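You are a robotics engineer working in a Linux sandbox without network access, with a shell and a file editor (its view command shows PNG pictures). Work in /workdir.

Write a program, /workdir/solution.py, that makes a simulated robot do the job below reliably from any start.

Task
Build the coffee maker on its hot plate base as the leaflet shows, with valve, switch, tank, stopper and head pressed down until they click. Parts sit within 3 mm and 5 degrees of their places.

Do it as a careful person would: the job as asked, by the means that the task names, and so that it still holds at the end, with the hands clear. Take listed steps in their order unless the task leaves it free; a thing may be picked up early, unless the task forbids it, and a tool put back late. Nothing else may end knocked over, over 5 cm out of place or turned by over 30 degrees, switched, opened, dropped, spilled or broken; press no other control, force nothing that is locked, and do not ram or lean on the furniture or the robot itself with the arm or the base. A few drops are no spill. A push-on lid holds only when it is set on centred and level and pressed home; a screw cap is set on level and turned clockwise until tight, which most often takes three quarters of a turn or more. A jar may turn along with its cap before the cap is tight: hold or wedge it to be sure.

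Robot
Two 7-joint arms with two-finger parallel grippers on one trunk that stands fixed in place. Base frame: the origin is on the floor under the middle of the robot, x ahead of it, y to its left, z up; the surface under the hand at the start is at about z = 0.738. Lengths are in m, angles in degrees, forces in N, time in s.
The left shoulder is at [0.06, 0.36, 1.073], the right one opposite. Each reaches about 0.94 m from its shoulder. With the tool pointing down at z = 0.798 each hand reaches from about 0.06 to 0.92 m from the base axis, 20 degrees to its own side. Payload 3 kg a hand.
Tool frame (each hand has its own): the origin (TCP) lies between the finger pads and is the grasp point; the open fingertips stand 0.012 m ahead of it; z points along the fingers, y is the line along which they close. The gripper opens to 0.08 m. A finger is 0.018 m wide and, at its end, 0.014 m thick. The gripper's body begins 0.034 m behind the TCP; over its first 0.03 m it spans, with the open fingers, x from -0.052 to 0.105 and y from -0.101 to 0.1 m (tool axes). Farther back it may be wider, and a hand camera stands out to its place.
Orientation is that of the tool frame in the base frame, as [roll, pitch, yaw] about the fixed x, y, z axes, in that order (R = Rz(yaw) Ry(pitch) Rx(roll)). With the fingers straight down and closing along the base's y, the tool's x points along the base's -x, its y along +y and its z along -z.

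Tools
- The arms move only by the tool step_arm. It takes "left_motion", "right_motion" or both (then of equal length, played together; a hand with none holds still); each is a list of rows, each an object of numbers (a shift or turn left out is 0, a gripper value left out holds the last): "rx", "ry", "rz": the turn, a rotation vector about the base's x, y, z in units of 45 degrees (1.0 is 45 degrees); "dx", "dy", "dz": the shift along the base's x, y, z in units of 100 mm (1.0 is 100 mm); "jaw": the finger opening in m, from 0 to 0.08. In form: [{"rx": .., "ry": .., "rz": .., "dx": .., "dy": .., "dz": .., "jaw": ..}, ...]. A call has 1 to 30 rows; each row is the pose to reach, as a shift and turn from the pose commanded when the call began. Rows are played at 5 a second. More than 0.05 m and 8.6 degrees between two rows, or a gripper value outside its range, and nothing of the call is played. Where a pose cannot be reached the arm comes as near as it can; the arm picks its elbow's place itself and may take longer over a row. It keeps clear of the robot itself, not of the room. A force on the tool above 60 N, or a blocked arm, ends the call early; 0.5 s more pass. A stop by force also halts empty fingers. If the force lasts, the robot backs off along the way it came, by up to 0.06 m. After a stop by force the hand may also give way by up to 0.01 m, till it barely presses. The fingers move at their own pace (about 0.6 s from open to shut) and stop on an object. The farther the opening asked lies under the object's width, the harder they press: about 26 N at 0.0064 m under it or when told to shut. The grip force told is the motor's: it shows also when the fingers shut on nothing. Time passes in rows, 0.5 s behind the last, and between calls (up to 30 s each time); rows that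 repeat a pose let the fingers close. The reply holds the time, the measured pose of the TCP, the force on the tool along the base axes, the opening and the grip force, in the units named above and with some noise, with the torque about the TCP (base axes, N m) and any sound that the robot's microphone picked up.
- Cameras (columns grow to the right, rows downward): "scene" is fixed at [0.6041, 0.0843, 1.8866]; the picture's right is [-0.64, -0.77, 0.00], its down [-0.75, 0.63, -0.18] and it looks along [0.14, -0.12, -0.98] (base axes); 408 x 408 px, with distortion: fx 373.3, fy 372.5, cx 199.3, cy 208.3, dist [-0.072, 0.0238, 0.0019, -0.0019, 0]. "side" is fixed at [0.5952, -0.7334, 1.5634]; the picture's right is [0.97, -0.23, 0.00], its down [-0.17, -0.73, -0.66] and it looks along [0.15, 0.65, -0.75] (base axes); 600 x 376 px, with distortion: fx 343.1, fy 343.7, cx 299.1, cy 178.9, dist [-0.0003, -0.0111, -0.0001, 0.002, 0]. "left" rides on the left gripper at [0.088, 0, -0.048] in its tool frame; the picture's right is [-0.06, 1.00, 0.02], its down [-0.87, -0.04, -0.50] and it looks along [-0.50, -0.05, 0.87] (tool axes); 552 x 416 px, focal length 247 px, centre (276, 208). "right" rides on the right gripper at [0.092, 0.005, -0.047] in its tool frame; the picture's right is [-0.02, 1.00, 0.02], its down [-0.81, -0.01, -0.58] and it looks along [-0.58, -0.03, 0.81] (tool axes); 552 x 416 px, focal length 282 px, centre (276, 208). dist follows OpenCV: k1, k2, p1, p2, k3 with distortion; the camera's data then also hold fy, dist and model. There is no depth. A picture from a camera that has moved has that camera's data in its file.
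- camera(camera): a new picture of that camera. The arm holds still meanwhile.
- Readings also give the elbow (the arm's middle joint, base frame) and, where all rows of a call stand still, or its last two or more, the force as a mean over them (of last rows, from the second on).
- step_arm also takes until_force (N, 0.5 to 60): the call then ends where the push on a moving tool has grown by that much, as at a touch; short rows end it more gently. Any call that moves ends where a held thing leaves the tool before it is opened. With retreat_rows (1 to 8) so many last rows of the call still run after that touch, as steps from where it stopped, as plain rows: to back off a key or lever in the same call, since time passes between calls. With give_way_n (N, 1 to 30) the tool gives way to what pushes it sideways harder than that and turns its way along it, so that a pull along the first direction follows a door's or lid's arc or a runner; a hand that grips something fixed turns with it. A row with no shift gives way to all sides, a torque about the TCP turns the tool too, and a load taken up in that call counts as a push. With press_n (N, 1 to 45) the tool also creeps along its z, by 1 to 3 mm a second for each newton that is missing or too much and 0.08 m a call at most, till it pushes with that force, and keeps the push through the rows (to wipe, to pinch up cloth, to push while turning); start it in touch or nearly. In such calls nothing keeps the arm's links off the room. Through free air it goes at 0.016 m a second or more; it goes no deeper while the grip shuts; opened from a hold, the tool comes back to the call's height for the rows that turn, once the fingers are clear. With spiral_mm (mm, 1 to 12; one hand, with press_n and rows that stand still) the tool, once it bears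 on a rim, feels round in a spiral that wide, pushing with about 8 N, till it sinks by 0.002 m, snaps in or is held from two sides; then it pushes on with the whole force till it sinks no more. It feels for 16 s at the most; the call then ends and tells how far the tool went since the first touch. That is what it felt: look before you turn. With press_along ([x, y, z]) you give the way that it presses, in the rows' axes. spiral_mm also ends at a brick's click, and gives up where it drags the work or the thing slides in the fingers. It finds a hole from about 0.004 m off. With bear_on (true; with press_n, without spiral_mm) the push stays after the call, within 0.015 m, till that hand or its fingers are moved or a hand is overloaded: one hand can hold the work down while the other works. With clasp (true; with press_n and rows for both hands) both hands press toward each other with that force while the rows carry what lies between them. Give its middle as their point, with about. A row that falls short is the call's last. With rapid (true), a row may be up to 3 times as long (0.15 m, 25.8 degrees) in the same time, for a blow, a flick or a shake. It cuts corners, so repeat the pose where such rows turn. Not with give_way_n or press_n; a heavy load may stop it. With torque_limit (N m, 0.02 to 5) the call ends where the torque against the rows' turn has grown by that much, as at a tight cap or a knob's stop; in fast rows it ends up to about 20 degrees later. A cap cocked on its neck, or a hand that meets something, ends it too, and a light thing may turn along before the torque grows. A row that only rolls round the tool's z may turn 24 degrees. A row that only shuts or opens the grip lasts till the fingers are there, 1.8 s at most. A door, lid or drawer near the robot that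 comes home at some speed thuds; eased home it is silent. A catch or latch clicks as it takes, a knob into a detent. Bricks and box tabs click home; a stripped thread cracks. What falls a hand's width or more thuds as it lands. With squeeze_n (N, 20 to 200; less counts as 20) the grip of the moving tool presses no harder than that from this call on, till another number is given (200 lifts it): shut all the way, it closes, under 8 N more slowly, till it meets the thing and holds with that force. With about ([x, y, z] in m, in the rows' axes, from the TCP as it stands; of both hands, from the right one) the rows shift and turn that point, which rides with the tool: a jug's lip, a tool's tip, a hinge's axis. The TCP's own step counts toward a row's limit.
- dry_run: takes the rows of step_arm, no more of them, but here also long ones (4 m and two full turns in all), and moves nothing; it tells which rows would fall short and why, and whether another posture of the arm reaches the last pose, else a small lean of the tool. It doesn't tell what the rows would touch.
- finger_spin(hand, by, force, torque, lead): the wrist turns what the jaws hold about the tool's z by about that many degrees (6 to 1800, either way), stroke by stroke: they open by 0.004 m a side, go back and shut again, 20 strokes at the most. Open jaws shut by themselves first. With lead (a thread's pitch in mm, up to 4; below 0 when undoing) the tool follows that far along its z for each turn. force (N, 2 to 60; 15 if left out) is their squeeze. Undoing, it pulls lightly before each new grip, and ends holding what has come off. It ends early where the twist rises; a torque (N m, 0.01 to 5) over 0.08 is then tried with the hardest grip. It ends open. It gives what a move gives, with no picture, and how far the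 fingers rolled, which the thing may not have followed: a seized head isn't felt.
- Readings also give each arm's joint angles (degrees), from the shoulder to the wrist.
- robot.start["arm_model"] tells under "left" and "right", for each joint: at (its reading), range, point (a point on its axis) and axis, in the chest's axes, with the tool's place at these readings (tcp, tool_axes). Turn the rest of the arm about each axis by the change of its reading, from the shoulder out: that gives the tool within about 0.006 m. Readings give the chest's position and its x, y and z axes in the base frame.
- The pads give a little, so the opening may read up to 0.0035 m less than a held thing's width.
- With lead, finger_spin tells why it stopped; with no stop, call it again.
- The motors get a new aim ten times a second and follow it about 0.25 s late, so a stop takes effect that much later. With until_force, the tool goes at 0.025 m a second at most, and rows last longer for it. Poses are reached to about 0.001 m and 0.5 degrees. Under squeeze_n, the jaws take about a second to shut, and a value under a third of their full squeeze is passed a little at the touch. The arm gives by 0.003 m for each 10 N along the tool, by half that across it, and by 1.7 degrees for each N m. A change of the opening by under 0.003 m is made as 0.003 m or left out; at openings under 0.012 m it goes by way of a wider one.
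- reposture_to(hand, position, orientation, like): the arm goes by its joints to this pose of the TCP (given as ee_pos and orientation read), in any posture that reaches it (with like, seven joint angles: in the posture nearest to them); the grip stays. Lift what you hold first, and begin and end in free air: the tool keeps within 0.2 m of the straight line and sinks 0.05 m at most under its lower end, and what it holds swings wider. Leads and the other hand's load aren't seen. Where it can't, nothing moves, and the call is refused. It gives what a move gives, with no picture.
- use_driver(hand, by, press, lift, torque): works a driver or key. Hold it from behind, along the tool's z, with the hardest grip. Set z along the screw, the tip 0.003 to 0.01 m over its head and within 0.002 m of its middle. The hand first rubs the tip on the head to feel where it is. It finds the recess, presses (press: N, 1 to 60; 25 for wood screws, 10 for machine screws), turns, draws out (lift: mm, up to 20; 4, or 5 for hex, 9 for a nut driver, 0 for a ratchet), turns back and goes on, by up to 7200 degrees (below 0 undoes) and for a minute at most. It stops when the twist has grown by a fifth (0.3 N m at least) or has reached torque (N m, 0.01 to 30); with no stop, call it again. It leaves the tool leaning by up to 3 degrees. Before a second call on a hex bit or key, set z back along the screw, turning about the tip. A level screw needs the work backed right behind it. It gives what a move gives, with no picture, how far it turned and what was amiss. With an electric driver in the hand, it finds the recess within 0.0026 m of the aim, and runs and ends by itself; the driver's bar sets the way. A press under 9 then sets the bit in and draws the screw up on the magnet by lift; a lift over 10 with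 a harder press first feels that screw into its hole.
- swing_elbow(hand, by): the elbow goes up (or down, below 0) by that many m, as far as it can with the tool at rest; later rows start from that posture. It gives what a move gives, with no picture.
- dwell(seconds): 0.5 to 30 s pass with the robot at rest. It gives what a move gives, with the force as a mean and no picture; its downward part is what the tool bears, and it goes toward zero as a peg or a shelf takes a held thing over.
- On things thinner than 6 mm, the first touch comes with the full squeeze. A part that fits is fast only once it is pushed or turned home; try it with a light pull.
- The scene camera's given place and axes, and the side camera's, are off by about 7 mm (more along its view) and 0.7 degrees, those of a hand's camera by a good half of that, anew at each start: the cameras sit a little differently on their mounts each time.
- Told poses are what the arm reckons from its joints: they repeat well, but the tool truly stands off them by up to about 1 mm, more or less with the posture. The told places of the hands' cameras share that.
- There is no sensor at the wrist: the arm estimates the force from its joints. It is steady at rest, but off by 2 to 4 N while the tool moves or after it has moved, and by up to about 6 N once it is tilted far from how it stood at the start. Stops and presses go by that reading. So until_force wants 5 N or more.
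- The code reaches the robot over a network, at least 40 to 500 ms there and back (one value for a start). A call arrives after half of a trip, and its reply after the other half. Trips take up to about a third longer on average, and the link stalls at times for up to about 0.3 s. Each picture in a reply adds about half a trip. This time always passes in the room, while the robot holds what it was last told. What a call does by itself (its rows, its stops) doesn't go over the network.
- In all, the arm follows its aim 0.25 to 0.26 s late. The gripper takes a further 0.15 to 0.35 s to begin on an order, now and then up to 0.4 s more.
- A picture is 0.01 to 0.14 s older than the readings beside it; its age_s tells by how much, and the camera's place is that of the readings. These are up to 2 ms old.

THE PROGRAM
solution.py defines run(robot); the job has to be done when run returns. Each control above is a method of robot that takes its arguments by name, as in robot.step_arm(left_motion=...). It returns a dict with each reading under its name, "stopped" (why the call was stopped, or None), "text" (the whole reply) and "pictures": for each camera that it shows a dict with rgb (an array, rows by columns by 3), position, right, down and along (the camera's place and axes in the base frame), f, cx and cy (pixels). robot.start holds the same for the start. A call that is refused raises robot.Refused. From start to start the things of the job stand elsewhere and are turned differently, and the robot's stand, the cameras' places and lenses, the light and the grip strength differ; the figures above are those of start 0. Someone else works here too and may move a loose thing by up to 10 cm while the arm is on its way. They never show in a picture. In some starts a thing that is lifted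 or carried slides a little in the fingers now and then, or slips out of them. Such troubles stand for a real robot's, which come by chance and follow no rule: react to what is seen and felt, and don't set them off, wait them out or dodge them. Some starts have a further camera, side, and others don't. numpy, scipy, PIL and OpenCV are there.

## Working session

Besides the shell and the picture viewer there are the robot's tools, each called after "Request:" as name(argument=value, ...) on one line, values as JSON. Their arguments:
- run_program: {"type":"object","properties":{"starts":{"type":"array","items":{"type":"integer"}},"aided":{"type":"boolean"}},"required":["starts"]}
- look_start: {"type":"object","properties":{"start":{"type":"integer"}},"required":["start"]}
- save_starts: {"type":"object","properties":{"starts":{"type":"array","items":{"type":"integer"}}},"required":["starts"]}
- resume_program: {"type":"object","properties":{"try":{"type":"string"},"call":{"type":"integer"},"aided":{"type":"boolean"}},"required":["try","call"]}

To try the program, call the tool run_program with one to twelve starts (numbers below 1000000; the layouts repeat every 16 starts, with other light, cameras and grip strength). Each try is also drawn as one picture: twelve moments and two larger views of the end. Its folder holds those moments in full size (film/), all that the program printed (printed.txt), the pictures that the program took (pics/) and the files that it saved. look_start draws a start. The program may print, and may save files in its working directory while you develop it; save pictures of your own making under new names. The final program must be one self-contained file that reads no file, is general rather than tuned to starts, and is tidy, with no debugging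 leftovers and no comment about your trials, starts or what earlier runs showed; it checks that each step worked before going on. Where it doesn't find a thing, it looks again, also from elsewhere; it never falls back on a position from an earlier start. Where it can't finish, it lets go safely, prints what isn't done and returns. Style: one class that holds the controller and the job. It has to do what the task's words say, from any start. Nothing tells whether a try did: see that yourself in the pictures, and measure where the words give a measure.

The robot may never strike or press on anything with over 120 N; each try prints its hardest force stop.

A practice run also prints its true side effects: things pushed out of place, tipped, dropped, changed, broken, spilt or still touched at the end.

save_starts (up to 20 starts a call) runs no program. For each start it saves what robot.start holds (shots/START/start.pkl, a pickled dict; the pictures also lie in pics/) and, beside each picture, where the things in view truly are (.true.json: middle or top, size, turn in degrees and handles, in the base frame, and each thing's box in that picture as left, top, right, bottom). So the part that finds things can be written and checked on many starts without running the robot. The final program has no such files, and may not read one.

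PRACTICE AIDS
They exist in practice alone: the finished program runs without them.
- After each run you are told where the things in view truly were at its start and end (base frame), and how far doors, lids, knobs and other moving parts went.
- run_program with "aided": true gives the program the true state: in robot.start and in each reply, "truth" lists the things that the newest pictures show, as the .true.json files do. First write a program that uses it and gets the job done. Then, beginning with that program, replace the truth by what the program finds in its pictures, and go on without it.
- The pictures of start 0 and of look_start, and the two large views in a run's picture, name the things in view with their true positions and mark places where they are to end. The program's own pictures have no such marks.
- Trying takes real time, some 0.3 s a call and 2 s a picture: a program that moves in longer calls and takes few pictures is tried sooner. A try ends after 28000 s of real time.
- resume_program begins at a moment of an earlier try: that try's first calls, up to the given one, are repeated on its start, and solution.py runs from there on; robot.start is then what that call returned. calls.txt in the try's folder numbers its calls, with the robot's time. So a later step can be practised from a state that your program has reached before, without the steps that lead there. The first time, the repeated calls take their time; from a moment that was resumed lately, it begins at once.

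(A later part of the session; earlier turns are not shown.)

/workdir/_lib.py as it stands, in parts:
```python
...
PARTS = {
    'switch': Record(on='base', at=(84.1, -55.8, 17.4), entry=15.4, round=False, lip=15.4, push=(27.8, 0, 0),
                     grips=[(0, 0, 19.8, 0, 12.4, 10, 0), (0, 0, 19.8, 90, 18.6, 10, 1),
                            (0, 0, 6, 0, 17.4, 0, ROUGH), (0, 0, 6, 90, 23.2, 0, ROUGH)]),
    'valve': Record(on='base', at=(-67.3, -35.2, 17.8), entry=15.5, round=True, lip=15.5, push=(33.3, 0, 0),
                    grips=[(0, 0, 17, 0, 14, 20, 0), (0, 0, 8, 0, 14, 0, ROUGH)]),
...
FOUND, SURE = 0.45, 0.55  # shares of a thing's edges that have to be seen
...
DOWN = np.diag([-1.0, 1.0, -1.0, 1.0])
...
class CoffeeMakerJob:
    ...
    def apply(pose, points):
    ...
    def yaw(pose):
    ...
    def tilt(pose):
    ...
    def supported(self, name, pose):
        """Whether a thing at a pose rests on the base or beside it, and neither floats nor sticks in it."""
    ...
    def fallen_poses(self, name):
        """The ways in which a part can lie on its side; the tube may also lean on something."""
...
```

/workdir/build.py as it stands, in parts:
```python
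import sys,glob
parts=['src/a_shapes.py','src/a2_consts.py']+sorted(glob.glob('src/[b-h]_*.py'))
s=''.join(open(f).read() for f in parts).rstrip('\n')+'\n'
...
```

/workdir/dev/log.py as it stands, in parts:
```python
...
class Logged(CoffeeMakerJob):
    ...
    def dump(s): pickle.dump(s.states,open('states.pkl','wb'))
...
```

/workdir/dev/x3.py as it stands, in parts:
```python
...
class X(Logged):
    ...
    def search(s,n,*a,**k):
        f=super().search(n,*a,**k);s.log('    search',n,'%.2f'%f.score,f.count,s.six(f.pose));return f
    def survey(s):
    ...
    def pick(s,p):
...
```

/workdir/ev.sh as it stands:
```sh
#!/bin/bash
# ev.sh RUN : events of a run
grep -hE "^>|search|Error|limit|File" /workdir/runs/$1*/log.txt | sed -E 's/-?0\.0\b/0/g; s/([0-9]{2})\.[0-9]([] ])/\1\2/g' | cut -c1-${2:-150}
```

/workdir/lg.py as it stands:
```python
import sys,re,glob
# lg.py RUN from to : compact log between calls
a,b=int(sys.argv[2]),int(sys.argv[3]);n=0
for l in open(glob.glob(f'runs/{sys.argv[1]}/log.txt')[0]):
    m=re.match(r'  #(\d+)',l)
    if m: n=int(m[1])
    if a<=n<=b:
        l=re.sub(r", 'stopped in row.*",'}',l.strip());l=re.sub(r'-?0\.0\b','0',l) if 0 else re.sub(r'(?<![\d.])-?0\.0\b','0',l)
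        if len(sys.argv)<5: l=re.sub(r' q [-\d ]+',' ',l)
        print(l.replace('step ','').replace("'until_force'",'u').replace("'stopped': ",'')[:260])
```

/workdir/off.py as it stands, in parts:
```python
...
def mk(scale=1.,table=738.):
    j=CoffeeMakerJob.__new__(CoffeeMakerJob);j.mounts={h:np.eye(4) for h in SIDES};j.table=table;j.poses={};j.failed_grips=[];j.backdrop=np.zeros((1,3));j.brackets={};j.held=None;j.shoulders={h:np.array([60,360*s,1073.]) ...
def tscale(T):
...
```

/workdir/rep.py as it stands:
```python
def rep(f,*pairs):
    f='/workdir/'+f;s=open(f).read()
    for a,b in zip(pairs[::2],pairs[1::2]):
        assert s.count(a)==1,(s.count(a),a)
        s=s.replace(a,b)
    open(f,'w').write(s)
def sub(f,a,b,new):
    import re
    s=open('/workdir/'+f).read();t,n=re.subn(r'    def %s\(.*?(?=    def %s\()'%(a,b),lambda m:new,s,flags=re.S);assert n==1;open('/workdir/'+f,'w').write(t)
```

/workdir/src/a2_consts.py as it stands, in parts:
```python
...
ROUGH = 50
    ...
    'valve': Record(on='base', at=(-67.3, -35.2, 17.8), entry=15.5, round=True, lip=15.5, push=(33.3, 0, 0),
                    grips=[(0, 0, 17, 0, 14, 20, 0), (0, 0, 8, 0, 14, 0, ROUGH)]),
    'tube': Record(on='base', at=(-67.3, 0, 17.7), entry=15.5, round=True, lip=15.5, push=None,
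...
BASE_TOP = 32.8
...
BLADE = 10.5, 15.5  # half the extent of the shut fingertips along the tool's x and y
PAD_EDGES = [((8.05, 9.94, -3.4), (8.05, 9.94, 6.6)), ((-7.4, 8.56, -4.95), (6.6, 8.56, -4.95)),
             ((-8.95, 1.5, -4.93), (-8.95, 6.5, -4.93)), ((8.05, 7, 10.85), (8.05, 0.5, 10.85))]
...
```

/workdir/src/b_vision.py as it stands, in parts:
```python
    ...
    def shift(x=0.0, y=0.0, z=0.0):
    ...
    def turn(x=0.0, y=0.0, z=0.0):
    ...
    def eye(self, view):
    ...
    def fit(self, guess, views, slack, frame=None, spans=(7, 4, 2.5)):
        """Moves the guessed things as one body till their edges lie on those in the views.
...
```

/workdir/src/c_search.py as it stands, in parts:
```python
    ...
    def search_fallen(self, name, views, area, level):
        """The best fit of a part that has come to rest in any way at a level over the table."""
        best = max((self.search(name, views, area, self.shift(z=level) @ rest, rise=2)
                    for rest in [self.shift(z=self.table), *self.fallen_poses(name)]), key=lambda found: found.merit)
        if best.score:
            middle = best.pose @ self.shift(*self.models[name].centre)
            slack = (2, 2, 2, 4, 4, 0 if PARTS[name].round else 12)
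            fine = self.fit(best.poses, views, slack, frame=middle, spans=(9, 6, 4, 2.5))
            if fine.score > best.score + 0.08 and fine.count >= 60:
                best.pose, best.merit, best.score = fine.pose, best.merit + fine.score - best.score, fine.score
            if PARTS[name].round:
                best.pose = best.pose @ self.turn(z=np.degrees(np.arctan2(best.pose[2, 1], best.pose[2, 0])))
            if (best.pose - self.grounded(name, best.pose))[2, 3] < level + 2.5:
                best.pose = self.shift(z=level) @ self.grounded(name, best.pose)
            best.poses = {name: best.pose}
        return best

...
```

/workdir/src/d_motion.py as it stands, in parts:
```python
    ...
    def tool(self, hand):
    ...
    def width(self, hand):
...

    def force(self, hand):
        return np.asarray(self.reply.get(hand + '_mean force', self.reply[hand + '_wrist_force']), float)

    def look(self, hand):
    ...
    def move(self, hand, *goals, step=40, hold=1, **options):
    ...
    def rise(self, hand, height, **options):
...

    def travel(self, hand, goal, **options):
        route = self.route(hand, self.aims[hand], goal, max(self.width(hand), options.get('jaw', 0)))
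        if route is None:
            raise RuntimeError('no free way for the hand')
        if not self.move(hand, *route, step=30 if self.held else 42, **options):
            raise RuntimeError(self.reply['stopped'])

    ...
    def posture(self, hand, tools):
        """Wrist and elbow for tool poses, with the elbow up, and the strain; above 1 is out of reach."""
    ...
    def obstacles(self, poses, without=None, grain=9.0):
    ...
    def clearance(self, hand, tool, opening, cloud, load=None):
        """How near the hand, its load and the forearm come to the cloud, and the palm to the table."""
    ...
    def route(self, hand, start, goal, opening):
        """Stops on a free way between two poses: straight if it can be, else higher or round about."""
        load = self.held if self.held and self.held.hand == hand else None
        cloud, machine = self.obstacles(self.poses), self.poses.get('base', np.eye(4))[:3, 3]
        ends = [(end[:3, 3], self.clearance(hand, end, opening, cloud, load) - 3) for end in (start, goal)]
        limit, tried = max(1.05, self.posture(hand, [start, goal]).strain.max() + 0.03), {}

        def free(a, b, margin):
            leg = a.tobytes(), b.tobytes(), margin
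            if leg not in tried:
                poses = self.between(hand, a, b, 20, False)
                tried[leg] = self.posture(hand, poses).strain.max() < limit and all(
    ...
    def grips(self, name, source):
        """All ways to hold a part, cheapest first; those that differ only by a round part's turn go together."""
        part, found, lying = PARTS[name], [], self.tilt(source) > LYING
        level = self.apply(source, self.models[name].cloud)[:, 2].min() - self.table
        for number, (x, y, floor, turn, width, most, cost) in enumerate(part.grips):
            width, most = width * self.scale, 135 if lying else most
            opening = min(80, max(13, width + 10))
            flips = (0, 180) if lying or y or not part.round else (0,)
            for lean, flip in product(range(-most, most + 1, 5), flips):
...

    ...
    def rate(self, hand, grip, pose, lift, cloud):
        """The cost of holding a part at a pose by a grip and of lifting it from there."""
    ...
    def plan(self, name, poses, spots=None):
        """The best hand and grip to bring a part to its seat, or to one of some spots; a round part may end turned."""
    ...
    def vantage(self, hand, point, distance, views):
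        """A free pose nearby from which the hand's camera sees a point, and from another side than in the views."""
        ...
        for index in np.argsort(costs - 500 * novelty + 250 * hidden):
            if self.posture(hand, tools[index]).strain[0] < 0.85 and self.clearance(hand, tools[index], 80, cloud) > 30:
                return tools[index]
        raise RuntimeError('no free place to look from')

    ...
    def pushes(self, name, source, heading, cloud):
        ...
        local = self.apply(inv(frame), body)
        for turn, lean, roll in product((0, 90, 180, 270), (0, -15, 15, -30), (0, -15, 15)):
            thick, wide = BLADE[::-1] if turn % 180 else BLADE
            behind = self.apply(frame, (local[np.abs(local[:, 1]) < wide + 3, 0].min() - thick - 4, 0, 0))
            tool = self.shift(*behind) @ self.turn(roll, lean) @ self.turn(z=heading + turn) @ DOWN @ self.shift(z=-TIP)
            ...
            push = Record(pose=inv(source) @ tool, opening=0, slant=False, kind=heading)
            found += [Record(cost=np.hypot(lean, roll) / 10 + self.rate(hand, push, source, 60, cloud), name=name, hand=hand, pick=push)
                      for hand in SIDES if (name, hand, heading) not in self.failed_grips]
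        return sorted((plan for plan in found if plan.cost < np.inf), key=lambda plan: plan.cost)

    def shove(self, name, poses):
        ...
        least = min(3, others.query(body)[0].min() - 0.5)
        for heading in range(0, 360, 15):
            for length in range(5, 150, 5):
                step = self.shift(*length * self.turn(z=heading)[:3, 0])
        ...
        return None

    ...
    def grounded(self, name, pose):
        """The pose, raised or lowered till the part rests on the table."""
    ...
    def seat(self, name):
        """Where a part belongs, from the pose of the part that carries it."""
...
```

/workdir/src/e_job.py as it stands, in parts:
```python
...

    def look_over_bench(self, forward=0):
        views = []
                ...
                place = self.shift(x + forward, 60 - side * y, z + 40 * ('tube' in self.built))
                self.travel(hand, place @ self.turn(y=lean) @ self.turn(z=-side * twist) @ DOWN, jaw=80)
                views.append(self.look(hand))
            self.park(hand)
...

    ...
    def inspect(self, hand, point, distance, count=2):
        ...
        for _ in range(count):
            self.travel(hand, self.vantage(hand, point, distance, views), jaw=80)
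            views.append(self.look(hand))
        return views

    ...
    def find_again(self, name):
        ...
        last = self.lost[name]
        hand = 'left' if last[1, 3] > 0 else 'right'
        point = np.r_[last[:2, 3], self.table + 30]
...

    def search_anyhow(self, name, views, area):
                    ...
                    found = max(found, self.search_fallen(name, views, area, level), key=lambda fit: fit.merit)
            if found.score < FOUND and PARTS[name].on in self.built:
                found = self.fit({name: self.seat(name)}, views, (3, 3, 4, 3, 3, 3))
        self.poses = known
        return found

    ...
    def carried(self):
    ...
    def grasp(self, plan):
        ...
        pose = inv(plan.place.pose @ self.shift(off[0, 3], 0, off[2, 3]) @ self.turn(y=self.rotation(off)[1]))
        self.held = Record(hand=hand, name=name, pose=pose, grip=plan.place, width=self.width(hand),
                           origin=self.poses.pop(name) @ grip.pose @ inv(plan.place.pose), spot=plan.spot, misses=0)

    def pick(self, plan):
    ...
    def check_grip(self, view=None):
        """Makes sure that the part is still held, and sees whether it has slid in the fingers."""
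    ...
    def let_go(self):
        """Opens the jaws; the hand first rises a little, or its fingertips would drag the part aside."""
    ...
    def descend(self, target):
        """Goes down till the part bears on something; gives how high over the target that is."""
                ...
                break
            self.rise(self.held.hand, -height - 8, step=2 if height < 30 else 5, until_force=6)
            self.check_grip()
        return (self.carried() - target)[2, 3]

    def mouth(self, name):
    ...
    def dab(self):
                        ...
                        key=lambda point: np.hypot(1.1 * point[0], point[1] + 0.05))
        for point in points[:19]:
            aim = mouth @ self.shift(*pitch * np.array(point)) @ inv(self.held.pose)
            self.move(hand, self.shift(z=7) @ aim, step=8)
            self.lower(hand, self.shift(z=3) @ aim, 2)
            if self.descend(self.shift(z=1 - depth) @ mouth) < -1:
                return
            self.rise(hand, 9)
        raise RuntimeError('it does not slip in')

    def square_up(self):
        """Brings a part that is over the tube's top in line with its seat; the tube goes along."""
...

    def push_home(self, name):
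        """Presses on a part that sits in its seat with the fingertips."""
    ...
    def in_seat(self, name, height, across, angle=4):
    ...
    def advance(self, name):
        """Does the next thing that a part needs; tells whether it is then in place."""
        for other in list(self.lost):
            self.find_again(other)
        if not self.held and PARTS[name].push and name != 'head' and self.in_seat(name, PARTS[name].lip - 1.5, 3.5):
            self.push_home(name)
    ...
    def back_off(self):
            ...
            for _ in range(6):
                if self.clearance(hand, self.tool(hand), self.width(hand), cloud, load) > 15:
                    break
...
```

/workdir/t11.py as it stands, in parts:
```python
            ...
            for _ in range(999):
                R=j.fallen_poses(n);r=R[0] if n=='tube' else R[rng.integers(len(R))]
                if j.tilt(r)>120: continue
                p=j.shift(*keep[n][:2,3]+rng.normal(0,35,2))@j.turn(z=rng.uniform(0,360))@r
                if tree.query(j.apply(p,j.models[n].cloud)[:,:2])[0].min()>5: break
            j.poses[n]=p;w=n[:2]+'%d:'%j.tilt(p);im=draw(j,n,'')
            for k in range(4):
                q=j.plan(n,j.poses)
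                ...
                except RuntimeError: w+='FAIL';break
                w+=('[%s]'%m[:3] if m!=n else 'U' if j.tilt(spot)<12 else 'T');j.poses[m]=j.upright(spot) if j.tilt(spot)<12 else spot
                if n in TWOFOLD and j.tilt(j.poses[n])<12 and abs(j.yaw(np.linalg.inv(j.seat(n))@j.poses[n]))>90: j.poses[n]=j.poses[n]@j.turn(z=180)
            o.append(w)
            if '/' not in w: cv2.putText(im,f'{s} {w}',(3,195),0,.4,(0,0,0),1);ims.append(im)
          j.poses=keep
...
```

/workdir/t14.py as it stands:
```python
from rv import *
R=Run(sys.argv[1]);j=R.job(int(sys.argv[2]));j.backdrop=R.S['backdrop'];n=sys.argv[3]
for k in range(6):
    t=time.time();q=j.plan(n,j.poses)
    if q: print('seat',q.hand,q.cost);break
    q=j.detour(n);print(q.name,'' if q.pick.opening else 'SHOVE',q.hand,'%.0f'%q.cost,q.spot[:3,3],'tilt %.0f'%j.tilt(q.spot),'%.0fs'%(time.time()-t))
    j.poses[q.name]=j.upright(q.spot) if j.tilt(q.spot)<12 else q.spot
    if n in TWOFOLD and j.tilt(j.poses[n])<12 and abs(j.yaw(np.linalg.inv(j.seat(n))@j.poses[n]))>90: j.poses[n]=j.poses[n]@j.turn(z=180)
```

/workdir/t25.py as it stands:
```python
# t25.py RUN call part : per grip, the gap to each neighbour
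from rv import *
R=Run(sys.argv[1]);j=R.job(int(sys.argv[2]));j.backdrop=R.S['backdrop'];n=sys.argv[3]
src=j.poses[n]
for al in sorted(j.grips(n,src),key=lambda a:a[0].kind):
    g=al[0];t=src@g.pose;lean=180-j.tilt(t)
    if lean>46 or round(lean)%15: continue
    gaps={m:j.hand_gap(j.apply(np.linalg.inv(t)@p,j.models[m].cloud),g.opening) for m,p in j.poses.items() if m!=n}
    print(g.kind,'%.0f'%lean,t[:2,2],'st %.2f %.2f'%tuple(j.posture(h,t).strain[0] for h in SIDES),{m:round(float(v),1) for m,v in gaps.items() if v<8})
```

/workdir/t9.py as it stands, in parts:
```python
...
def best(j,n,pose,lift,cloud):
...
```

```bash
cd /workdir && sed -i "s/f.count,s.six(f.pose));return f/f.count,s.six(f.pose) if f.count else '');return f/" dev/x3.py && python3 lg.py 031_start135 104 136 | cut -c1-150 | grep -v "cam \|search"
```

```text
#104 l 8 [0 0 60.0]  -> [591.1 -49.7 824.6] F [-1.5 -1.3 0.2] w17.3 g49 
check_grip switch 0.98 89 [0.1 -0.1 0.1 0 0.1 0]
#106 l 14 [68.4 50.2 2.1]  -> [659.8 0.3 827.0] F [-2.2 -1.4 0.6] w17.3 g48 
check_grip switch 0.96 60 [0 0 0.1 0 0.1 0]
sight_machine base 0.14 241 [-1.7 0.2 0 0 0 -0.2]
> 107 TROUBLE switch the base is not where it was
#108 l 8 [-28.3 82.5 119.0]  -> [630.8 82.9 945.8] F [0 -0.4 0.4] w80.0 g0 
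#110 l 12 [40.7 -81.6 0]  -> [672.1 1.6 945.8] F [-0.8 -0.5 1.3] w80.0 g0 
#112 l 13 [-125.1 -34.2 -71.2]  -> [547.1 -32.9 874.6] F [0 -1.1 1.8] w80.0 g0 
> 113 true base [647.0 89.0 752.0] 0 seen [647.3 89.1 752.0] 0
#114 l 6 [35.8 46.7 -47.8]  -> [582.7 13.7 826.5] F [-1.4 -1.7 2.9] w80.0 g0 
check_grip switch 0.03 141 [0 0 0 0 0 0]
check_grip switch 0.16 145 [-0.7 0 -1.4 0 0 0]
check_grip switch 0.17 146 [-0.2 0 -1.6 0 0.3 0]
check_grip switch 0.30 117 [0.3 0.1 4.8 -0.9 0.4 0]
check_grip switch 0.28 119 [-0.4 0.1 -0.9 -0.8 -0.8 0]
check_grip switch 0.19 122 [0.4 -0.1 -1.1 0.9 2.4 -1.1]
check_grip switch 0.15 113 [-0.7 0 -2.0 0.2 -3.2 -0.1]
check_grip switch 0.00 76 [0 0 -0.1 0 -0.1 -0.7]
check_grip switch 0.14 139 [-0.1 0 -0.5 0.2 -0.2 -0.1]
check_grip switch 0.26 113 [0.5 0.1 5.7 -0.7 1.3 -0.2]
check_grip switch 0.25 115 [-0.2 0.1 0.2 -0.6 -0.5 -0.1]
check_grip switch 0.22 115 [-1.0 0 -5.2 -0.6 -2.5 0]
check_grip switch 0.15 115 [-0.1 0 -0.2 0.1 -0.5 -0.2]
check_grip switch 0.00 83 [0.1 0 0.3 0.3 0.1 -1.8]
check_grip switch 0.16 123 [-0.4 0 -2.4 0.2 -0.6 0.2]
check_grip switch 0.31 122 [0.1 0.1 4.1 -1.1 -1.2 0.5]
check_grip switch 0.28 126 [-0.7 0.1 -1.5 -0.9 -2.6 0.4]
check_grip switch 0.21 132 [-0.2 0 -2.2 0.7 -0.1 -0.1]
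check_grip switch 0.19 125 [-1.0 -0.1 -5.7 1.2 -3.3 -0.5]
check_grip switch 0.00 75 [0 0 0 0 0 -0.1]
check_grip switch 0.12 135 [0.1 0 0.6 0.2 0.2 -0.1]
check_grip switch 0.12 137 [-0.6 0 -5.1 0.1 -1.2 -0.8]
check_grip switch 0.25 108 [-0.1 0.1 1.2 -0.6 0.2 -0.3]
check_grip switch 0.24 111 [-0.8 0 -4.2 -0.4 -1.7 0.3]
check_grip switch 0.05 100 [0 -0.1 -1.9 1.3 -0.5 -1.2]
check_grip switch 0.01 102 [0.1 0 0.8 0.3 0.4 -1.0]
check_grip switch 0.16 116 [-0.4 0 -2.3 0.1 0.1 0]
check_grip switch 0.18 97 [0.4 0 2.5 0 0.7 0]
check_grip switch 0.31 101 [-0.8 0.1 -2.2 -1.1 -4.0 1.0]
check_grip switch 0.22 101 [-1.3 0.1 -7.4 -1.2 -5.7 0.4]
check_grip switch 0.08 84 [0.1 0 1.0 0.2 0.4 -1.2]
check_grip switch 0.05 83 [0.6 0 2.8 0.4 1.6 -0.3]
sight_machine base 0.92 248 [0.2 0.9 0 0 0 0.3]
#116 l 6 [1.2 -0.7 -18.0] {u: 8} -> [583.9 13.7 809.0] F [0.2 -1.1 4.7] w80.0 g0 
check_grip switch 0.17 125 [0 0.2 0.1 0 0 0]
check_grip switch 0.29 121 [3.5 0 1.7 0 0 0]
check_grip switch 0.28 122 [2.0 0 2.0 0 3.8 0]
check_grip switch 0.19 125 [0.4 0 -2.6 0.1 1.6 0]
check_grip switch 0.17 117 [-1.2 0 -5.0 0 -4.2 -0.3]
check_grip switch 0.03 76 [1.1 0 4.6 0 2.0 0]
check_grip switch 0.03 79 [0 0 -0.1 0 0 0]
check_grip switch 0.04 76 [-1.0 0 -3.9 0 -3.2 0]
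check_grip switch 0.18 98 [0.6 0 4.1 0 0.8 0]
check_grip switch 0.17 99 [-0.2 0 -1.6 0.1 -0.4 0]
check_grip switch 0.17 117 [-0.6 0 -2.2 0 -2.9 -0.4]
check_grip switch 0.05 75 [1.2 0 5.1 0.1 2.6 0]
check_grip switch 0.04 75 [0.1 0 0.5 0.1 0.2 0]
check_grip switch 0.04 96 [-0.8 0 -3.3 0 -3.3 -0.1]
check_grip switch 0.30 121 [0.8 0 1.9 -0.1 0.1 0.2]
check_grip switch 0.18 125 [-0.7 0 -3.0 0 -1.3 0]
check_grip switch 0.01 121 [-0.2 0 -1.1 -0.1 -0.3 -0.8]
check_grip switch 0.02 80 [1.1 0 4.4 0 1.6 -0.1]
check_grip switch 0.03 81 [-0.1 0 -0.3 0 -0.1 0]
check_grip switch 0.03 79 [-1.1 0 -4.3 0 -3.3 0]
check_grip switch 0.15 125 [-0.5 0 -2.9 0.1 -1.1 0]
check_grip switch 0.19 97 [-0.1 0 -0.5 0.1 -0.4 -0.1]
check_grip switch 0.18 112 [0.1 0 -0.3 0.1 0.6 -0.3]
check_grip switch 0.00 86 [0 0 -0.2 0.1 -0.1 -0.1]
check_grip switch 0.06 93 [0.3 0 1.4 0.1 0.8 0]
check_grip switch 0.03 71 [-0.6 0 -2.4 0 -2.4 0]
check_grip switch 0.40 88 [-0.3 0 2.0 0 -1.2 0.1]
check_grip switch 0.30 77 [-1.2 0 -3.8 -0.1 -1.4 0.1]
check_grip switch 0.02 60 [-0.2 0 -1.6 -0.1 -0.4 -0.7]
check_grip switch 0.06 74 [1.2 0 4.9 0 2.1 0]
check_grip switch 0.03 74 [0 0 -0.1 0 0 0]
check_grip switch 0.03 86 [-1.1 0 -4.3 0 -2.8 0]
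sight_machine base 0.88 288 [0 0.8 0 0 0 0]
#118 l 3 [0.8 -0.1 -4.0] {u: 8} -> [584.6 13.2 805.1] F [-0.1 -0.7 4.0] w80.0 g0 
#119 l 3 [-0.5 0.4 -2.9] {u: 8} -> [584.5 13.2 802.0] F [-0.1 -1.1 4.2] w80.0 g0 
#120 l 3 [-0.4 0.4 -2.5] {u: 8} -> [584.2 13.7 799.2] F [-0.4 -0.6 4.1] w80.0 g0 
over [-0.5 -0.8 17.8 -0.2 0 -0.3] true [108.0 20.7 -22.2 82.0 93.0]
#121 l 16 [0 0 -25.8] {u: 6} -> [584.0 14.2 782.9] F [-1.0 -1.2 3.1] w80.0 g0 {'TOUCH'}
down [-1.0 -1.1 1.5 -0.2 0.1 -0.3] true [108.0 20.7 -22.2 82.0 93.0]
#122 l 7 [-0.6 0.4 -5.0]  -> [584.0 14.1 782.5] F [-1.4 -0.8 11.9] w80.0 g0 
#123 l 7 [-0.7 0.5 -5.0]  -> [584.0 14.3 782.0] F [-1.5 0.1 19.1] w80.0 g0 
#124 l 7 [-0.7 0.6 -5.0]  -> [583.9 14.2 781.4] F [-5.5 1.2 29.1] w80.0 g0 
#125 l 7 [-1.2 0.7 -5.0]  -> [583.2 14.0 780.7] F [-6.5 1.5 37.6] w80.0 g0 
#126 l 7 [-1.3 0.7 -5.0]  -> [581.2 14.5 779.9] F [-11.4 2.1 45.7] w80.0 g0 
#127 l 6 [-1.6 0.7 -3.1]  -> [580.4 14.6 779.3] F [-11.7 1.6 47.8] w80.0 g0 {'the force on the tool passed its limit at 60 N (the readings are from af
#128 l 3 [2.5 0 0]  -> [582.7 14.2 782.2] F [-3.6 -0.7 6.9] w80.0 g0 {'stops so far': '1, the hardest at 60 N'}
check_grip switch 0.04 79 [0 0 0 0 0 0]
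check_grip switch 0.07 76 [0.3 0 1.7 0 0 0]
check_grip switch 0.01 78 [0 0 -0.2 0 0 0]
check_grip switch 0.01 57 [-0.1 0 -0.9 0 -0.2 0]
check_grip switch 0.00 0 [1.1 0.1 4.8 -0.4 2.5 0.1]
check_grip switch 0.00 0 [0 0 0 0 0 0]
check_grip switch 0.00 0 [0 0 0 0 0 0]
check_grip switch 0.00 0 [-0.5 0 -5.1 -0.2 -1.4 0.1]
check_grip switch 0.01 71 [0 0 -0.2 0 0 -0.1]
check_grip switch 0.01 50 [0 0 -0.2 0 -0.1 0]
check_grip switch 0.00 37 [0 0 0 0 0 0]
check_grip switch 0.00 0 [0 0 0 0 0 0]
check_grip switch 0.00 0 [0 0 0 0 0 0]
check_grip switch 0.00 0 [0 0 0 0 0 0]
check_grip switch 0.09 56 [-0.1 0 -0.9 0 0.1 0]
check_grip switch 0.01 84 [-0.2 0 -1.8 0 -0.4 0]
check_grip switch 0.00 0 [1.1 0.1 3.6 -0.5 2.8 0.1]
check_grip switch 0.00 0 [0 0 0 0 0 0]
check_grip switch 0.00 0 [-0.4 0 -3.3 0 -0.5 0.1]
check_grip switch 0.00 0 [-1.0 0 -7.0 -0.3 -3.1 0.1]
check_grip switch 0.03 52 [0.5 0 4.2 0.1 0.8 0]
check_grip switch 0.02 46 [0.1 0 0.6 0 0.2 0]
check_grip switch 0.00 35 [0 0 0 0 0 0]
check_grip switch 0.00 0 [0 0 0 0 0 0]
check_grip switch 0.00 0 [0 0 0 0 0 0]
check_grip switch 0.00 0 [0 0 0 0 0 0]
check_grip switch 0.13 78 [-0.2 0 0.2 0.1 0.7 0]
check_grip switch 0.11 82 [-1.0 0 -5.7 0.1 1.1 -0.1]
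check_grip switch 0.00 2 [0.5 0 2.6 -0.1 0.1 0]
check_grip switch 0.00 0 [0 0 0 0 0 0]
check_grip switch 0.00 0 [-1.0 0 -3.7 0 -2.8 0.1]
check_grip switch 0.00 0 [-1.6 0 -7.1 -0.1 -5.7 0.1]
#130 l 3 [0 0 4.1]  -> [582.7 14.2 782.5] F [-2.0 -2.2 0.8] w80.0 g0 {'stops so far': '1, the hardest at 60 N'}
#131 l 3 [0 0 0]  -> [582.9 14.4 782.8] F [-1.0 -2.6 -0.4] w27.9 g0 {'stops so far': '1, the hardest at 60 N'}
#132 l 8 [0 0 50.0]  -> [582.6 14.3 832.7] F [-1.3 -1.2 0.1] w27.9 g0 {'stops so far': '1, the hardest at 60 N'}
#133 l 5 [-23.2 1.6 46.7]  -> [559.5 16.3 880.0] F [-0.1 -1.6 0.3] w80.0 g0 {'stops so far': '1, the hardest at 60 N'}
#135 l 6 [83.5 -2.9 27.5]  -> [643.0 13.6 907.0] F [-3.5 -0.1 -0.3] w80.0 g0 {'stops so far': '1, the hardest at 60 N'}
sight_machine base 0.95 783 [0 -0.4 0 0 0 -0.1]
<genexpr> switch 0.23 184 [0.4 16.1 -0.4 -0.2 0 -0.2]
<genexpr> switch 0.00 137 [0 0 0 0 0 0]
> 136 TROUBLE switch the switch is not to be seen in its seat
```

```bash
cd /workdir && python3 lg.py 031_start135 229 246 | cut -c1-150; echo ...; python3 lg.py 031_start135 322 331 | cut -c1-150; python3 rv.py 031_start135 1 3 105 115 117 134 329 330
```

```text
#229 cam right
check_grip valve 0.83 68 [-0.2 0 -0.1 0 0 0]
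sight_machine base 0.82 306 [-0.2 -0.1 0 0 0 -0.1]
bring valve 0.84 67 [0.1 1.4 0 0 0 0]
#230 r 3 [-1.2 0.6 -5.0]  -> [620.2 157.4 803.0] F [0.3 0.6 -0.7] w13.0 g49 {'stops so far': '1, the hardest at 60 N'}
#231 r 3 [0 0 -2.0] {u: 8} -> [620.0 157.6 800.8] F [0.3 -0.4 -1.1] w13.0 g49 {'stops so far': '1, the hardest at 60 N'}
#232 r 3 [0.1 0.2 -2.0] {u: 8} -> [620.5 157.4 798.8] F [0.4 0.3 0] w13.0 g49 {'stops so far': '1, the hardest at 60 N'}
over [1.4 -0.5 18.2 -0.1 -0.2 -0.1] true [1.1 -1.7 18.8 0 0]
#233 r 2 [0 0 -1.9] {u: 6} -> [620.4 157.4 796.5] F [0.3 1.3 0.1] w13.0 g49 {'stops so far': '1, the hardest at 60 N'}
> 233 TEST DROP valve [621.5 157.0 766.0 -0.2 -0.1 -97.1]
#234 r 3 [0 0 0]  -> [620.4 157.4 796.6] F [0.2 1.3 0.1] w22.1 g0 {'stops so far': '1, the hardest at 60 N'}
#235 r 3 [0 0 0]  -> [620.4 157.2 796.6] F [0.3 1.0 0.3] w12.7 g49 {'stops so far': '1, the hardest at 60 N'}
#236 r 9 [0 0 -10.8] {u: 6} -> [620.9 158.7 794.6] F [0.2 -0.1 0.5] w12.7 g49 {'TOUCH', 'stops so far': '1, the hardest at 60 N'}
down [0.1 -0.2 14.0 -0.1 -0.2 -0.1] true [0.1 -1.8 6.8 5.0 0]
#237 r 3 [0 0 9.0]  -> [621.2 158.0 802.4] F [0.7 0.4 -3.6] w12.7 g49 {'stops so far': '1, the hardest at 60 N'}
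#238 r 3 [-1.1 -0.1 -0.8]  -> [619.0 157.6 802.4] F [0.3 1.5 -3.2] w12.7 g49 {'stops so far': '1, the hardest at 60 N'}
#239 r 3 [0 0 -2.0] {u: 8} -> [619.1 157.6 800.5] F [-0.3 2.0 -3.2] w12.7 g49 {'stops so far': '1, the hardest at 60 N'}
#240 r 3 [0.1 0.3 -1.8] {u: 8} -> [619.3 157.5 798.8] F [0.2 1.1 -2.8] w12.7 g49 {'stops so far': '1, the hardest at 60 N'}
over [1.2 -1.7 18.2 -0.1 0.3 -0.1] true [0.5 -0.5 8.8 5.0 0]
#241 r 10 [0 0 -13.0] {u: 6} -> [619.8 158.8 794.7] F [1.4 1.3 -1.0] w12.7 g49 {'TOUCH', 'stops so far': '1, the hardest at 60 N'}
down [-0.1 -1.3 14.1 -0.1 0.3 -0.1] true [0.5 -0.5 6.8 5.0 0]
#242 r 3 [0 0 9.0]  -> [620.0 158.1 803.2] F [0.9 0.7 -4.9] w12.7 g49 {'stops so far': '1, the hardest at 60 N'}
#243 r 3 [1.9 -0.5 -0.9]  -> [621.0 158.1 802.6] F [0.8 2.0 -5.1] w12.7 g49 {'stops so far': '1, the hardest at 60 N'}
#244 r 3 [0 0 -2.0] {u: 8} -> [621.0 158.1 800.1] F [0.6 1.7 -4.6] w12.7 g49 {'stops so far': '1, the hardest at 60 N'}
#245 r 3 [0.1 -0.2 -1.5] {u: 8} -> [621.4 157.1 798.7] F [1.2 -0.7 -4.7] w12.7 g49 {'stops so far': '1, the hardest at 60 N'}
over [1.7 0.4 18.1 -0.2 -0.3 -0.1] true [0 -0.8 8.8 4.0 0]
#246 r 10 [0 0 -12.9] {u: 6} -> [621.6 158.1 794.6] F [0.4 -1.0 -2.7] w12.7 g49 {'TOUCH', 'stops so far': '1, the hardest at 60 N'}
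down [0.5 0.6 14.0 -0.1 0 0] true [1.0 -0.7 6.8 4.0 0]
...
#322 r 3 [0 0 9.0]  -> [620.7 155.9 803.4] F [-1.0 -1.5 -3.0] w12.7 g49 {'stops so far': '1, the hardest at 60 N'}
#323 r 3 [0.3 3.2 -1.1]  -> [621.3 158.6 802.7] F [0.1 -1.8 -3.1] w12.7 g49 {'stops so far': '1, the hardest at 60 N'}
#324 r 3 [0 0 -2.0] {u: 8} -> [621.6 159.2 801.0] F [-1.1 -1.3 -2.9] w12.7 g49 {'stops so far': '1, the hardest at 60 N'}
#325 r 3 [-0.2 0.2 -2.2] {u: 8} -> [620.7 159.5 797.8] F [0.5 -1.1 -2.4] w12.7 g49 {'stops so far': '1, the hardest at 60 N'}
over [-0.6 -0.3 17.2 0.3 -0.4 -0.1] true [0 -0.8 7.8 4.0 0]
#326 r 10 [0 0 -12.0] {u: 6} -> [620.9 160.1 794.9] F [-0.5 -0.3 -3.4] w12.7 g49 {'TOUCH', 'stops so far': '1, the hardest at 60 N'}
down [-1.2 -0.2 14.3 0.3 -0.3 0] true [0 -0.8 6.8 4.0 0]
#327 r 3 [0 0 9.0]  -> [621.4 159.3 803.7] F [-1.0 -0.8 -3.4] w12.7 g49 {'stops so far': '1, the hardest at 60 N'}
> 327 TROUBLE valve it does not slip in
#328 r 7 [0 0 40.0]  -> [621.4 159.2 843.6] F [1.7 -2.1 -4.9] w12.7 g49 {'stops so far': '1, the hardest at 60 N'}
#329 r 3 [-1.0 -1.8 -18.1]  -> [620.4 157.8 825.7] F [1.2 -0.1 -3.7] w12.7 g49 {'stops so far': '1, the hardest at 60 N'}
#330 cam right
check_grip valve 0.58 68 [0 0.1 0 -0.1 0 0]
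sight_machine base 0.07 381 [0 0.2 0 0 0 0]
> 330 TROUBLE valve the base is not where it was
#331 r 25 [-150.2 -577.9 276.8]  -> [469.5 -420.4 1102.6] F [0.8 -0.2 -3.1] w12.7 g49 {'stops so far': '1, the hardest at 60 N'}Traceback (most recent call last):
  File "/workdir/rv.py", line 16, in <module>
    n=int(a.rstrip('r'));j=R.job(n);v=R.view(j,n)
                                      ~~~~~~^^^^^
  File "/workdir/rv.py", line 12, in view
    f=s.files[n];r=j.reply;j.reply=pickle.loads(s.S[n-1]['reply']);v=j.make_view('left' if 'left' in f else 'right',tl.Cam(f).d);j.reply=r;return v
      ~~~~~~~^^^
KeyError: 329
```

```bash
cd /workdir && export OMP_NUM_THREADS=1 && python3 - <<'E'
from rep import *
rep('src/e_job.py',
"""self.turn(z=-side * twist) @ DOWN, jaw=80)
                views.append(self.look(hand))""","self.turn(z=-side * twist) @ DOWN))",
"                self.travel(hand, place @","                views.append(self.look_from(hand, place @",
"""            self.travel(hand, self.vantage(hand, point, distance, views), jaw=80)
            views.append(self.look(hand))
""","""            views.append(self.look_from(hand, self.vantage(hand, point, distance, views)))
""",
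"""    def look_over_bench(""","""    def look_from(self, hand, tool):
        \"\"\"A picture from a pose; empty fingers open to be out of the way.\"\"\"
        self.travel(hand, tool, jaw=None if self.load(hand) else 80)
        return self.look(hand)

    def look_over_bench(""",
"hand = 'left' if last[1, 3] > 0 else 'right'","hand = self.held.hand if self.held else 'left' if last[1, 3] > 0 else 'right'",
"""            load = self.held if self.held and self.held.hand == hand else None
""","","self.width(hand), cloud, load) > 15","self.width(hand), cloud, self.load(hand)) > 15",
"""            if found.score < FOUND and PARTS[name].on in self.built:
                found = self.fit({name: self.seat(name)}, views, (3, 3, 4, 3, 3, 3))
""","""            if PARTS[name].on in self.built:
                seated = self.fit({name: self.seat(name)}, views, (3, 3, 4, 3, 3, 3))
                if seated.count > 40 and seated.score > found.score:
                    found = seated
""",
"""spot=plan.spot, misses=0)
""","""spot=plan.spot, misses=0,
                           anchor=anchor)
""",
"""        self.held = Record(hand""","""        anchor = self.aims[hand] if self.in_seat(name, 20, 6, 30) else None
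        self.held = Record(hand""",
"""        for point in points[:19]:
            aim = mouth @ self.shift(*pitch * np.array(point)) @ inv(self.held.pose)
""","""        for count, point in enumerate(points[:19]):
            if count:
                self.rise(hand, 9)
            aim = mouth @ self.shift(*pitch * np.array(point)) @ inv(self.held.pose)
""",
"""            if self.descend(self.shift(z=1 - depth) @ mouth) < -1:
                return
            self.rise(hand, 9)
""","""            self.descend(self.shift(z=1 - depth) @ mouth)
            if count == 6:
                self.check_grip(self.look(hand))
            if (mouth - self.carried())[2, 3] > depth:
                return
""",
"""until_force=6)
            self.check_grip()
""","""until_force=6)
            self.held.anchor = self.tool(self.held.hand)
            self.check_grip()
""",
"""    def push_home(""","""    def leave_stuck(self):
        \"\"\"A machine that is gone from under a part that was just in it hangs on that part: both are set down.\"\"\"
        name = self.held.name
        self.move(self.held.hand, self.held.anchor, step=4, until_force=15)
        self.let_go()
        self.lost[name] = self.poses[name]

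    def push_home(""",
"""        for other in list(self.lost):
""","""        if 'base' in self.lost and self.held and self.held.anchor is not None:
            self.leave_stuck()
        for other in list(self.lost):
""",
"PARTS[name].lip - 1.5, 3.5):","PARTS[name].lip - 1.5, 3.5, 8):")
rep('src/d_motion.py',
"""    def force(self""","""    def load(self, hand):
        return self.held if self.held and self.held.hand == hand else None

    def force(self""",
"""    def travel(self, hand, goal, **options):
        route = self.route(hand, self.aims[hand], goal, max(self.width(hand), options.get('jaw', 0)))""",
"""    def travel(self, hand, goal, jaw=None):
        route = self.route(hand, self.aims[hand], goal, max(self.width(hand), jaw or 0))""",
"else 42, **options):","else 42, jaw=jaw):",
"""        load = self.held if self.held and self.held.hand == hand else None
        cloud, machine = self.obstacles(self.poses), self.poses.get('base', np.eye(4))[:3, 3]""",
"""        cloud, load, machine = self.obstacles(self.poses), self.load(hand), self.poses.get('base', np.eye(4))[:3, 3]""",
"""            if self.posture(hand, tools[index]).strain[0] < 0.85 and self.clearance(hand, tools[index], 80, cloud) > 30:
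                return tools[index]""","""            tool = tools[index]
            if self.posture(hand, tool).strain[0] < 0.85 and self.clearance(hand, tool, 80, cloud, self.load(hand)) > 30:
                return tool""")
rep('src/c_search.py',"if (best.pose - self.grounded(name, best.pose))[2, 3] < level + 2.5:","if abs((best.pose - self.grounded(name, best.pose))[2, 3] - level + 1) < 3.5:")
E
grep -n "def make_view" -A22 src/b_vision.py; ./ev.sh 031_start136 | grep -E "true|DROP" | head -5; python3 t25.py 031_start136 140 valve; python3 rv.py 031_start136 1 2 $(grep -E "^  #13[0-9] cam" runs/031_start136/log.txt | sed -E 's/ *#([0-9]+).*/\1/' | tail -2)
```

```text
168:    def make_view(self, camera, data):
169-        told = self.shift(*np.asarray(data['position']) * 1000)
170-        told[:3, :3] = Rotation.from_matrix(np.array([data['right'], data['down'], data['along']]).T).as_matrix()
171-        tools = {hand: self.tool(hand) for hand in SIDES}
172-        self.brackets.setdefault(camera, []).append(inv(told) @ tools[camera])
173-        tools[camera] = told @ np.median(self.brackets[camera], axis=0)
174-        hands = []
175-        for hand, tool in tools.items():
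176-            half = self.width(hand) / 2
177-            hands += [('finger', tool @ self.turn(z=a) @ self.shift(y=half)) for a in (0, 180)]
178-            hands += [('palm', tool)] if hand != camera else []
179-        if self.held:
180-            hands.append((self.held.name, tools[self.held.hand] @ self.held.pose))
181-        return Record(camera=camera, told=told, f=data['f'], centre=np.array([data['cx'], data['cy']]) - 0.5,
182-                      rgb=np.asarray(data['rgb'])[..., :3].astype(np.float32), hands=hands, tool=tools[camera],
183-                      opening=self.width(camera), tints=None)
184-
185-    def eye(self, view):
186-        return view.told @ self.mounts[view.camera]
187-
188-    def project(self, view, points):
189-        """Pixel positions of points, and whether they lie in the picture."""
190-        local = self.apply(inv(self.eye(view)), points)
> 44 TEST DROP switch [659 -22 805 -0.1 -0.5 -84]
> 52 true switch [658 -98 756] 82 seen [657 -97 755] 83
> 148 review switch [0.7 0.1 -0.2 0.1 -0.3 -0.3] true [0.1 -0.1 0.4 0 -180] True
> 160 TEST DROP valve [637 204 823 -0.2 0 -89]
> 168 true valve [638 203 761] 0 seen [637 203 760] 0
(0, 0) 0 [-0.  0.] st 0.74 1.67 {'valve stand': 3.8}
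(0, 0) 15 [0.26 0.  ] st 1.34 1.24 {'valve stand': 3.4}
(0, 0) 15 [-0.26  0.  ] st 0.01 2.19 {'valve stand': 3.4}
(1, 0) 0 [-0.  0.] st 0.77 1.69 {'valve stand': -5.3}
```

```bash
cd /workdir && export OMP_NUM_THREADS=1 && ./ev.sh 031_start136 | grep -v search | sed -n 4,16p; python3 t25.py 031_start136 169 valve; python3 rv.py 031_start136 1 2 166 168
```

```text
> 46 TROUBLE switch None
> 52 true switch [658 -98 756] 82 seen [657 -97 755] 83
> 52 pick jug right 2 [52 0 83 7.9 0 179] to [800 -140 743 0 0 -88]
> 72 pick switch right 16 [2.8 0 32 103 0 147] to [650 -50 753 77 -54 87]
> 93 pick switch right 27 [-2.8 0 32 -103 0 147] to [590 100 745 2.8 7.7 -40]
> 114 pick switch left 8 [0.5 0 32 0 10 0] 
> 148 review switch [0.7 0.1 -0.2 0.1 -0.3 -0.3] true [0.1 -0.1 0.4 0 -180] True
> 148 pick valve left 10 [0 0 29 0 5.0 0] 
> 160 TEST DROP valve [637 204 823 -0.2 0 -89]
> 162 TROUBLE valve None
> 168 true valve [638 203 761] 0 seen [637 203 760] 0
> 168 TROUBLE valve there is no way to take it
> 174 true valve [638 203 761] 0 seen [637 203 760] 0
(0, 0) 0 [ 0. -0.] st 0.53 1.25 {'base': -7.7}
(0, 0) 15 [ 0.26 -0.  ] st 1.20 0.78 {'base': -7.9}
(0, 0) 15 [-0.26 -0.  ] st 0.00 1.83 {'base': -7.9, 'tank': 6.3}
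(1, 0) 0 [ 0. -0.] st 0.56 1.27 {'base': -7.7}
```

View /workdir/pics/m.png

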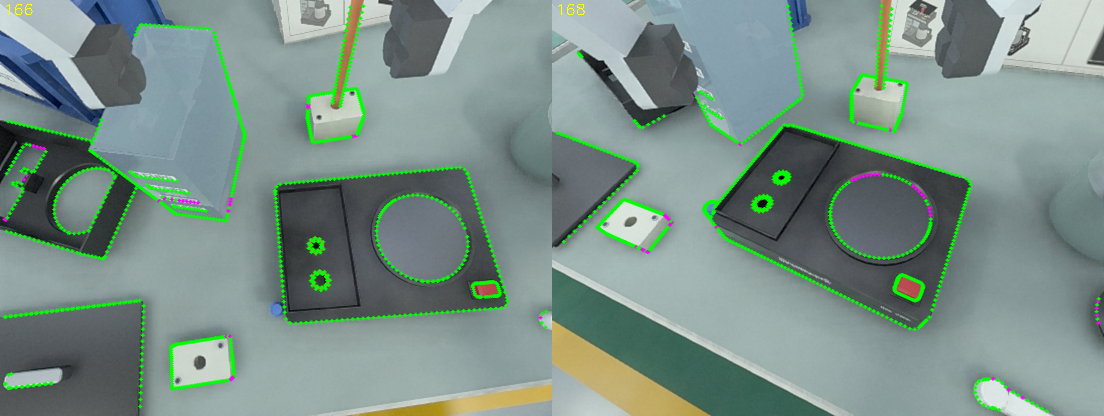

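```bash
cd /workdir && export OMP_NUM_THREADS=1 && python3 - <<'E'
from rep import *
rep('src/a2_consts.py',"(0, 0, 8, 0, 14, 0, ROUGH)]","(0, 0, 8, 0, 14, 0, ROUGH), (5.5, 0, 17, 0, 14, 10, ROUGH)]")
rep('src/d_motion.py',"if lying or y or not part.round","if lying or x or y or not part.round",
"for turn, lean, roll in product((0, 90, 180, 270), (0, -15, 15, -30), (0, -15, 15)):",
"for turn, side, (roll, lean) in product((0, 90, 180, 270), (0, -7, 7), PUSH_LEANS):",
"(local[np.abs(local[:, 1]) < wide + 3, 0].min() - thick - 4, 0, 0)","(local[np.abs(local[:, 1] - side) < wide + 3, 0].min() - thick - 4, side, 0)",
"""            found += [Record(cost=np.hypot(lean, roll) / 10 + self.rate(hand, push, source, 60, cloud), name=name, hand=hand, pick=push)
""","""            cost = np.hypot(lean, roll) / 10 + abs(side)
            found += [Record(cost=cost + self.rate(hand, push, source, 60, cloud), name=name, hand=hand, pick=push)
""",
"""        for heading in range(0, 360, 15):
            for length in range(5""","""        for heading in round(self.yaw(poses['base'])) + np.arange(0, 360, 15):
            for length in range(5""")
rep('src/a2_consts.py',"PAD_EDGES =","PUSH_LEANS = (0, 0), (0, -15), (0, 15), (0, -30), (-15, 0), (15, 0)\nPAD_EDGES =")
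s=open('t11.py').read()
s=s.replace("""                R=j.fallen_poses(n);r=R[0] if n=='tube' else R[rng.integers(len(R))]
""","""                R=j.fallen_poses(n);r=R[0] if n=='tube' else R[rng.integers(len(R))] if rng.random()<.7 else j.shift(z=j.table)
""").replace("""                p=j.shift(*keep[n][:2,3]+rng.normal(0,35,2))@j.turn(z=rng.uniform(0,360))@r
                if tree.query(j.apply(p,j.models[n].cloud)[:,:2])[0].min()>5: break
""","""                f=rng.uniform(0,.8);p=j.shift(*(keep[n]*(1-f)+f*j.seat(n))[:2,3]+rng.normal(0,25,2))@j.turn(z=rng.uniform(0,360))@r
                if not j.supported(n,p): p=j.shift(z=BASE_TOP*j.scale)@p
                c=j.apply(p,j.models[n].cloud);O=j.obstacles(j.poses,without=n,grain=3.)
                if KDTree(O[O[:,2]>c[:,2].min()+2,:2]).query(c[:,:2])[0].min()>2.5 and c[:,0].min()>530: break
""").replace("w=n[:2]+'%d:'%j.tilt(p)","w=n[:2]+'%d%s:'%(j.tilt(p),'^'*int(c[:,2].min()>j.table+9))").replace("else 'U' if","else 'S' if not q.pick.opening else 'U' if").replace("for k in range(4)","for k in range(6)")
s=s.replace("o.append(w)","o.append(w)\n            if '/' not in w: pickle.dump((s,n,{**keep,n:p},list(j.built)),open(f'/tmp/fail_{s}_{n}_{rep}.pkl','wb'))")
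open('t26.py','w').write(s)
E
timeout 200 python3 t14.py 031_start136 169 valve
(timeout 2400 python3 t26.py va 3 0 1 2 3 4 5 6 7 8 9 10 11 > /tmp/va.txt 2>&1 &); (timeout 2400 python3 t26.py sw 3 0 1 2 3 4 5 6 7 8 9 10 11 > /tmp/sw.txt 2>&1 &); sleep 420; cat /tmp/va.txt /tmp/sw.txt
```

```text
valve  left 58 [680.   -80.   743.83] tilt 0 8s
seat left 7.462806865502422
0 va89:[tan]TU5/5 va0:5/5 va89:U0/0 55s
1 va0:10/10 va0:5/5 va0:19/19 5s
Traceback (most recent call last):
  File "/workdir/t26.py", line 27, in <module>
    try: q=j.detour(n);m,spot=q.name,q.spot
           ~~~~~~~~^^^
  File "/workdir/_lib.py", line 1191, in detour
    self.lost[name] = self.poses[name]
    ^^^^^^^^^
AttributeError: 'CoffeeMakerJob' object has no attribute 'lost'
0 sw82:[jug]U10/10 sw82:U10/10 sw82:[jug]U10/10 38s
1 sw0:[jug]10/10 sw82:[jug]TU10/10 sw82:[jug]TU10/10 36s
2 sw82^:TU10/10 sw82:[con]U10/10 sw82:TU10/10 16s
3 sw82:[jug]U10/10 sw82:TU10/10 sw82:[sto]SU10/10 48s
4 sw0:10/10 sw82:[jug]T47/35 sw82:[jug]TU10/10 16s
5 sw0^:10/10 sw0:10/10 sw82:SSTU10/10 120s
6 sw82:U10/10 sw0:10/10 sw82:U10/10 4s
7 sw82:ST47/35 sw82:SU10/10 sw0:10/10 26s
8 sw82:[jug]STU10/10 sw82:U10/10 sw82:[jug]TU10/10 52s
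9 sw82:TU10/10 sw0:10/10 sw0:SU10/10 12s
10 sw82:TU10/10 sw82:T47/35 sw82:TU10/10 39s
```

```bash
cd /workdir && export OMP_NUM_THREADS=1 && sed -i 's/j.failed_grips=\[\];/j.failed_grips=[];j.lost={};/' off.py; (timeout 2400 python3 t26.py va 3 2 3 4 5 6 7 8 9 10 11 > /tmp/va.txt 2>&1 &); sleep 20; tail -1 /tmp/sw.txt; (timeout 3400 python3 t26.py tu 2 0 1 2 3 4 5 6 7 8 9 10 11 > /tmp/tu.txt 2>&1 &); sleep 550; cat /tmp/va.txt /tmp/tu.txt
```

```text
11 sw82:[jug]TU10/10 sw82^:U10/10 sw0:[jug]10/10 18s
2 va89:FAIL va0:0/0 va0:U0/0 97s
3 va89:S[tan]U5/5 va89:[tan]U5/5 va89^:SU5/5 128s
4 va0:5/5 va0:14/14 va89^:TU0/0 50s
5 va0:0/0 va0:14/15 va89:TU0/0 12s
6 va89:TU0/0 va89:[tan]STU5/5 va89:SU0/0 75s
0 tu90:FAIL tu90:FAIL 66s
1 tu90:[tan]40/50 tu90:FAIL 57s
2 tu90:FAIL tu90:FAIL 84s
3 tu90:FAIL tu90:[jug]40/50 48s
4 tu90:FAIL tu90:FAIL 80s
5 tu90:FAIL tu90:FAIL 70s
6 tu90:[con]FAIL tu90^:25/65 110s
7 tu90:[tan]30/59 tu90:FAIL 27s
```

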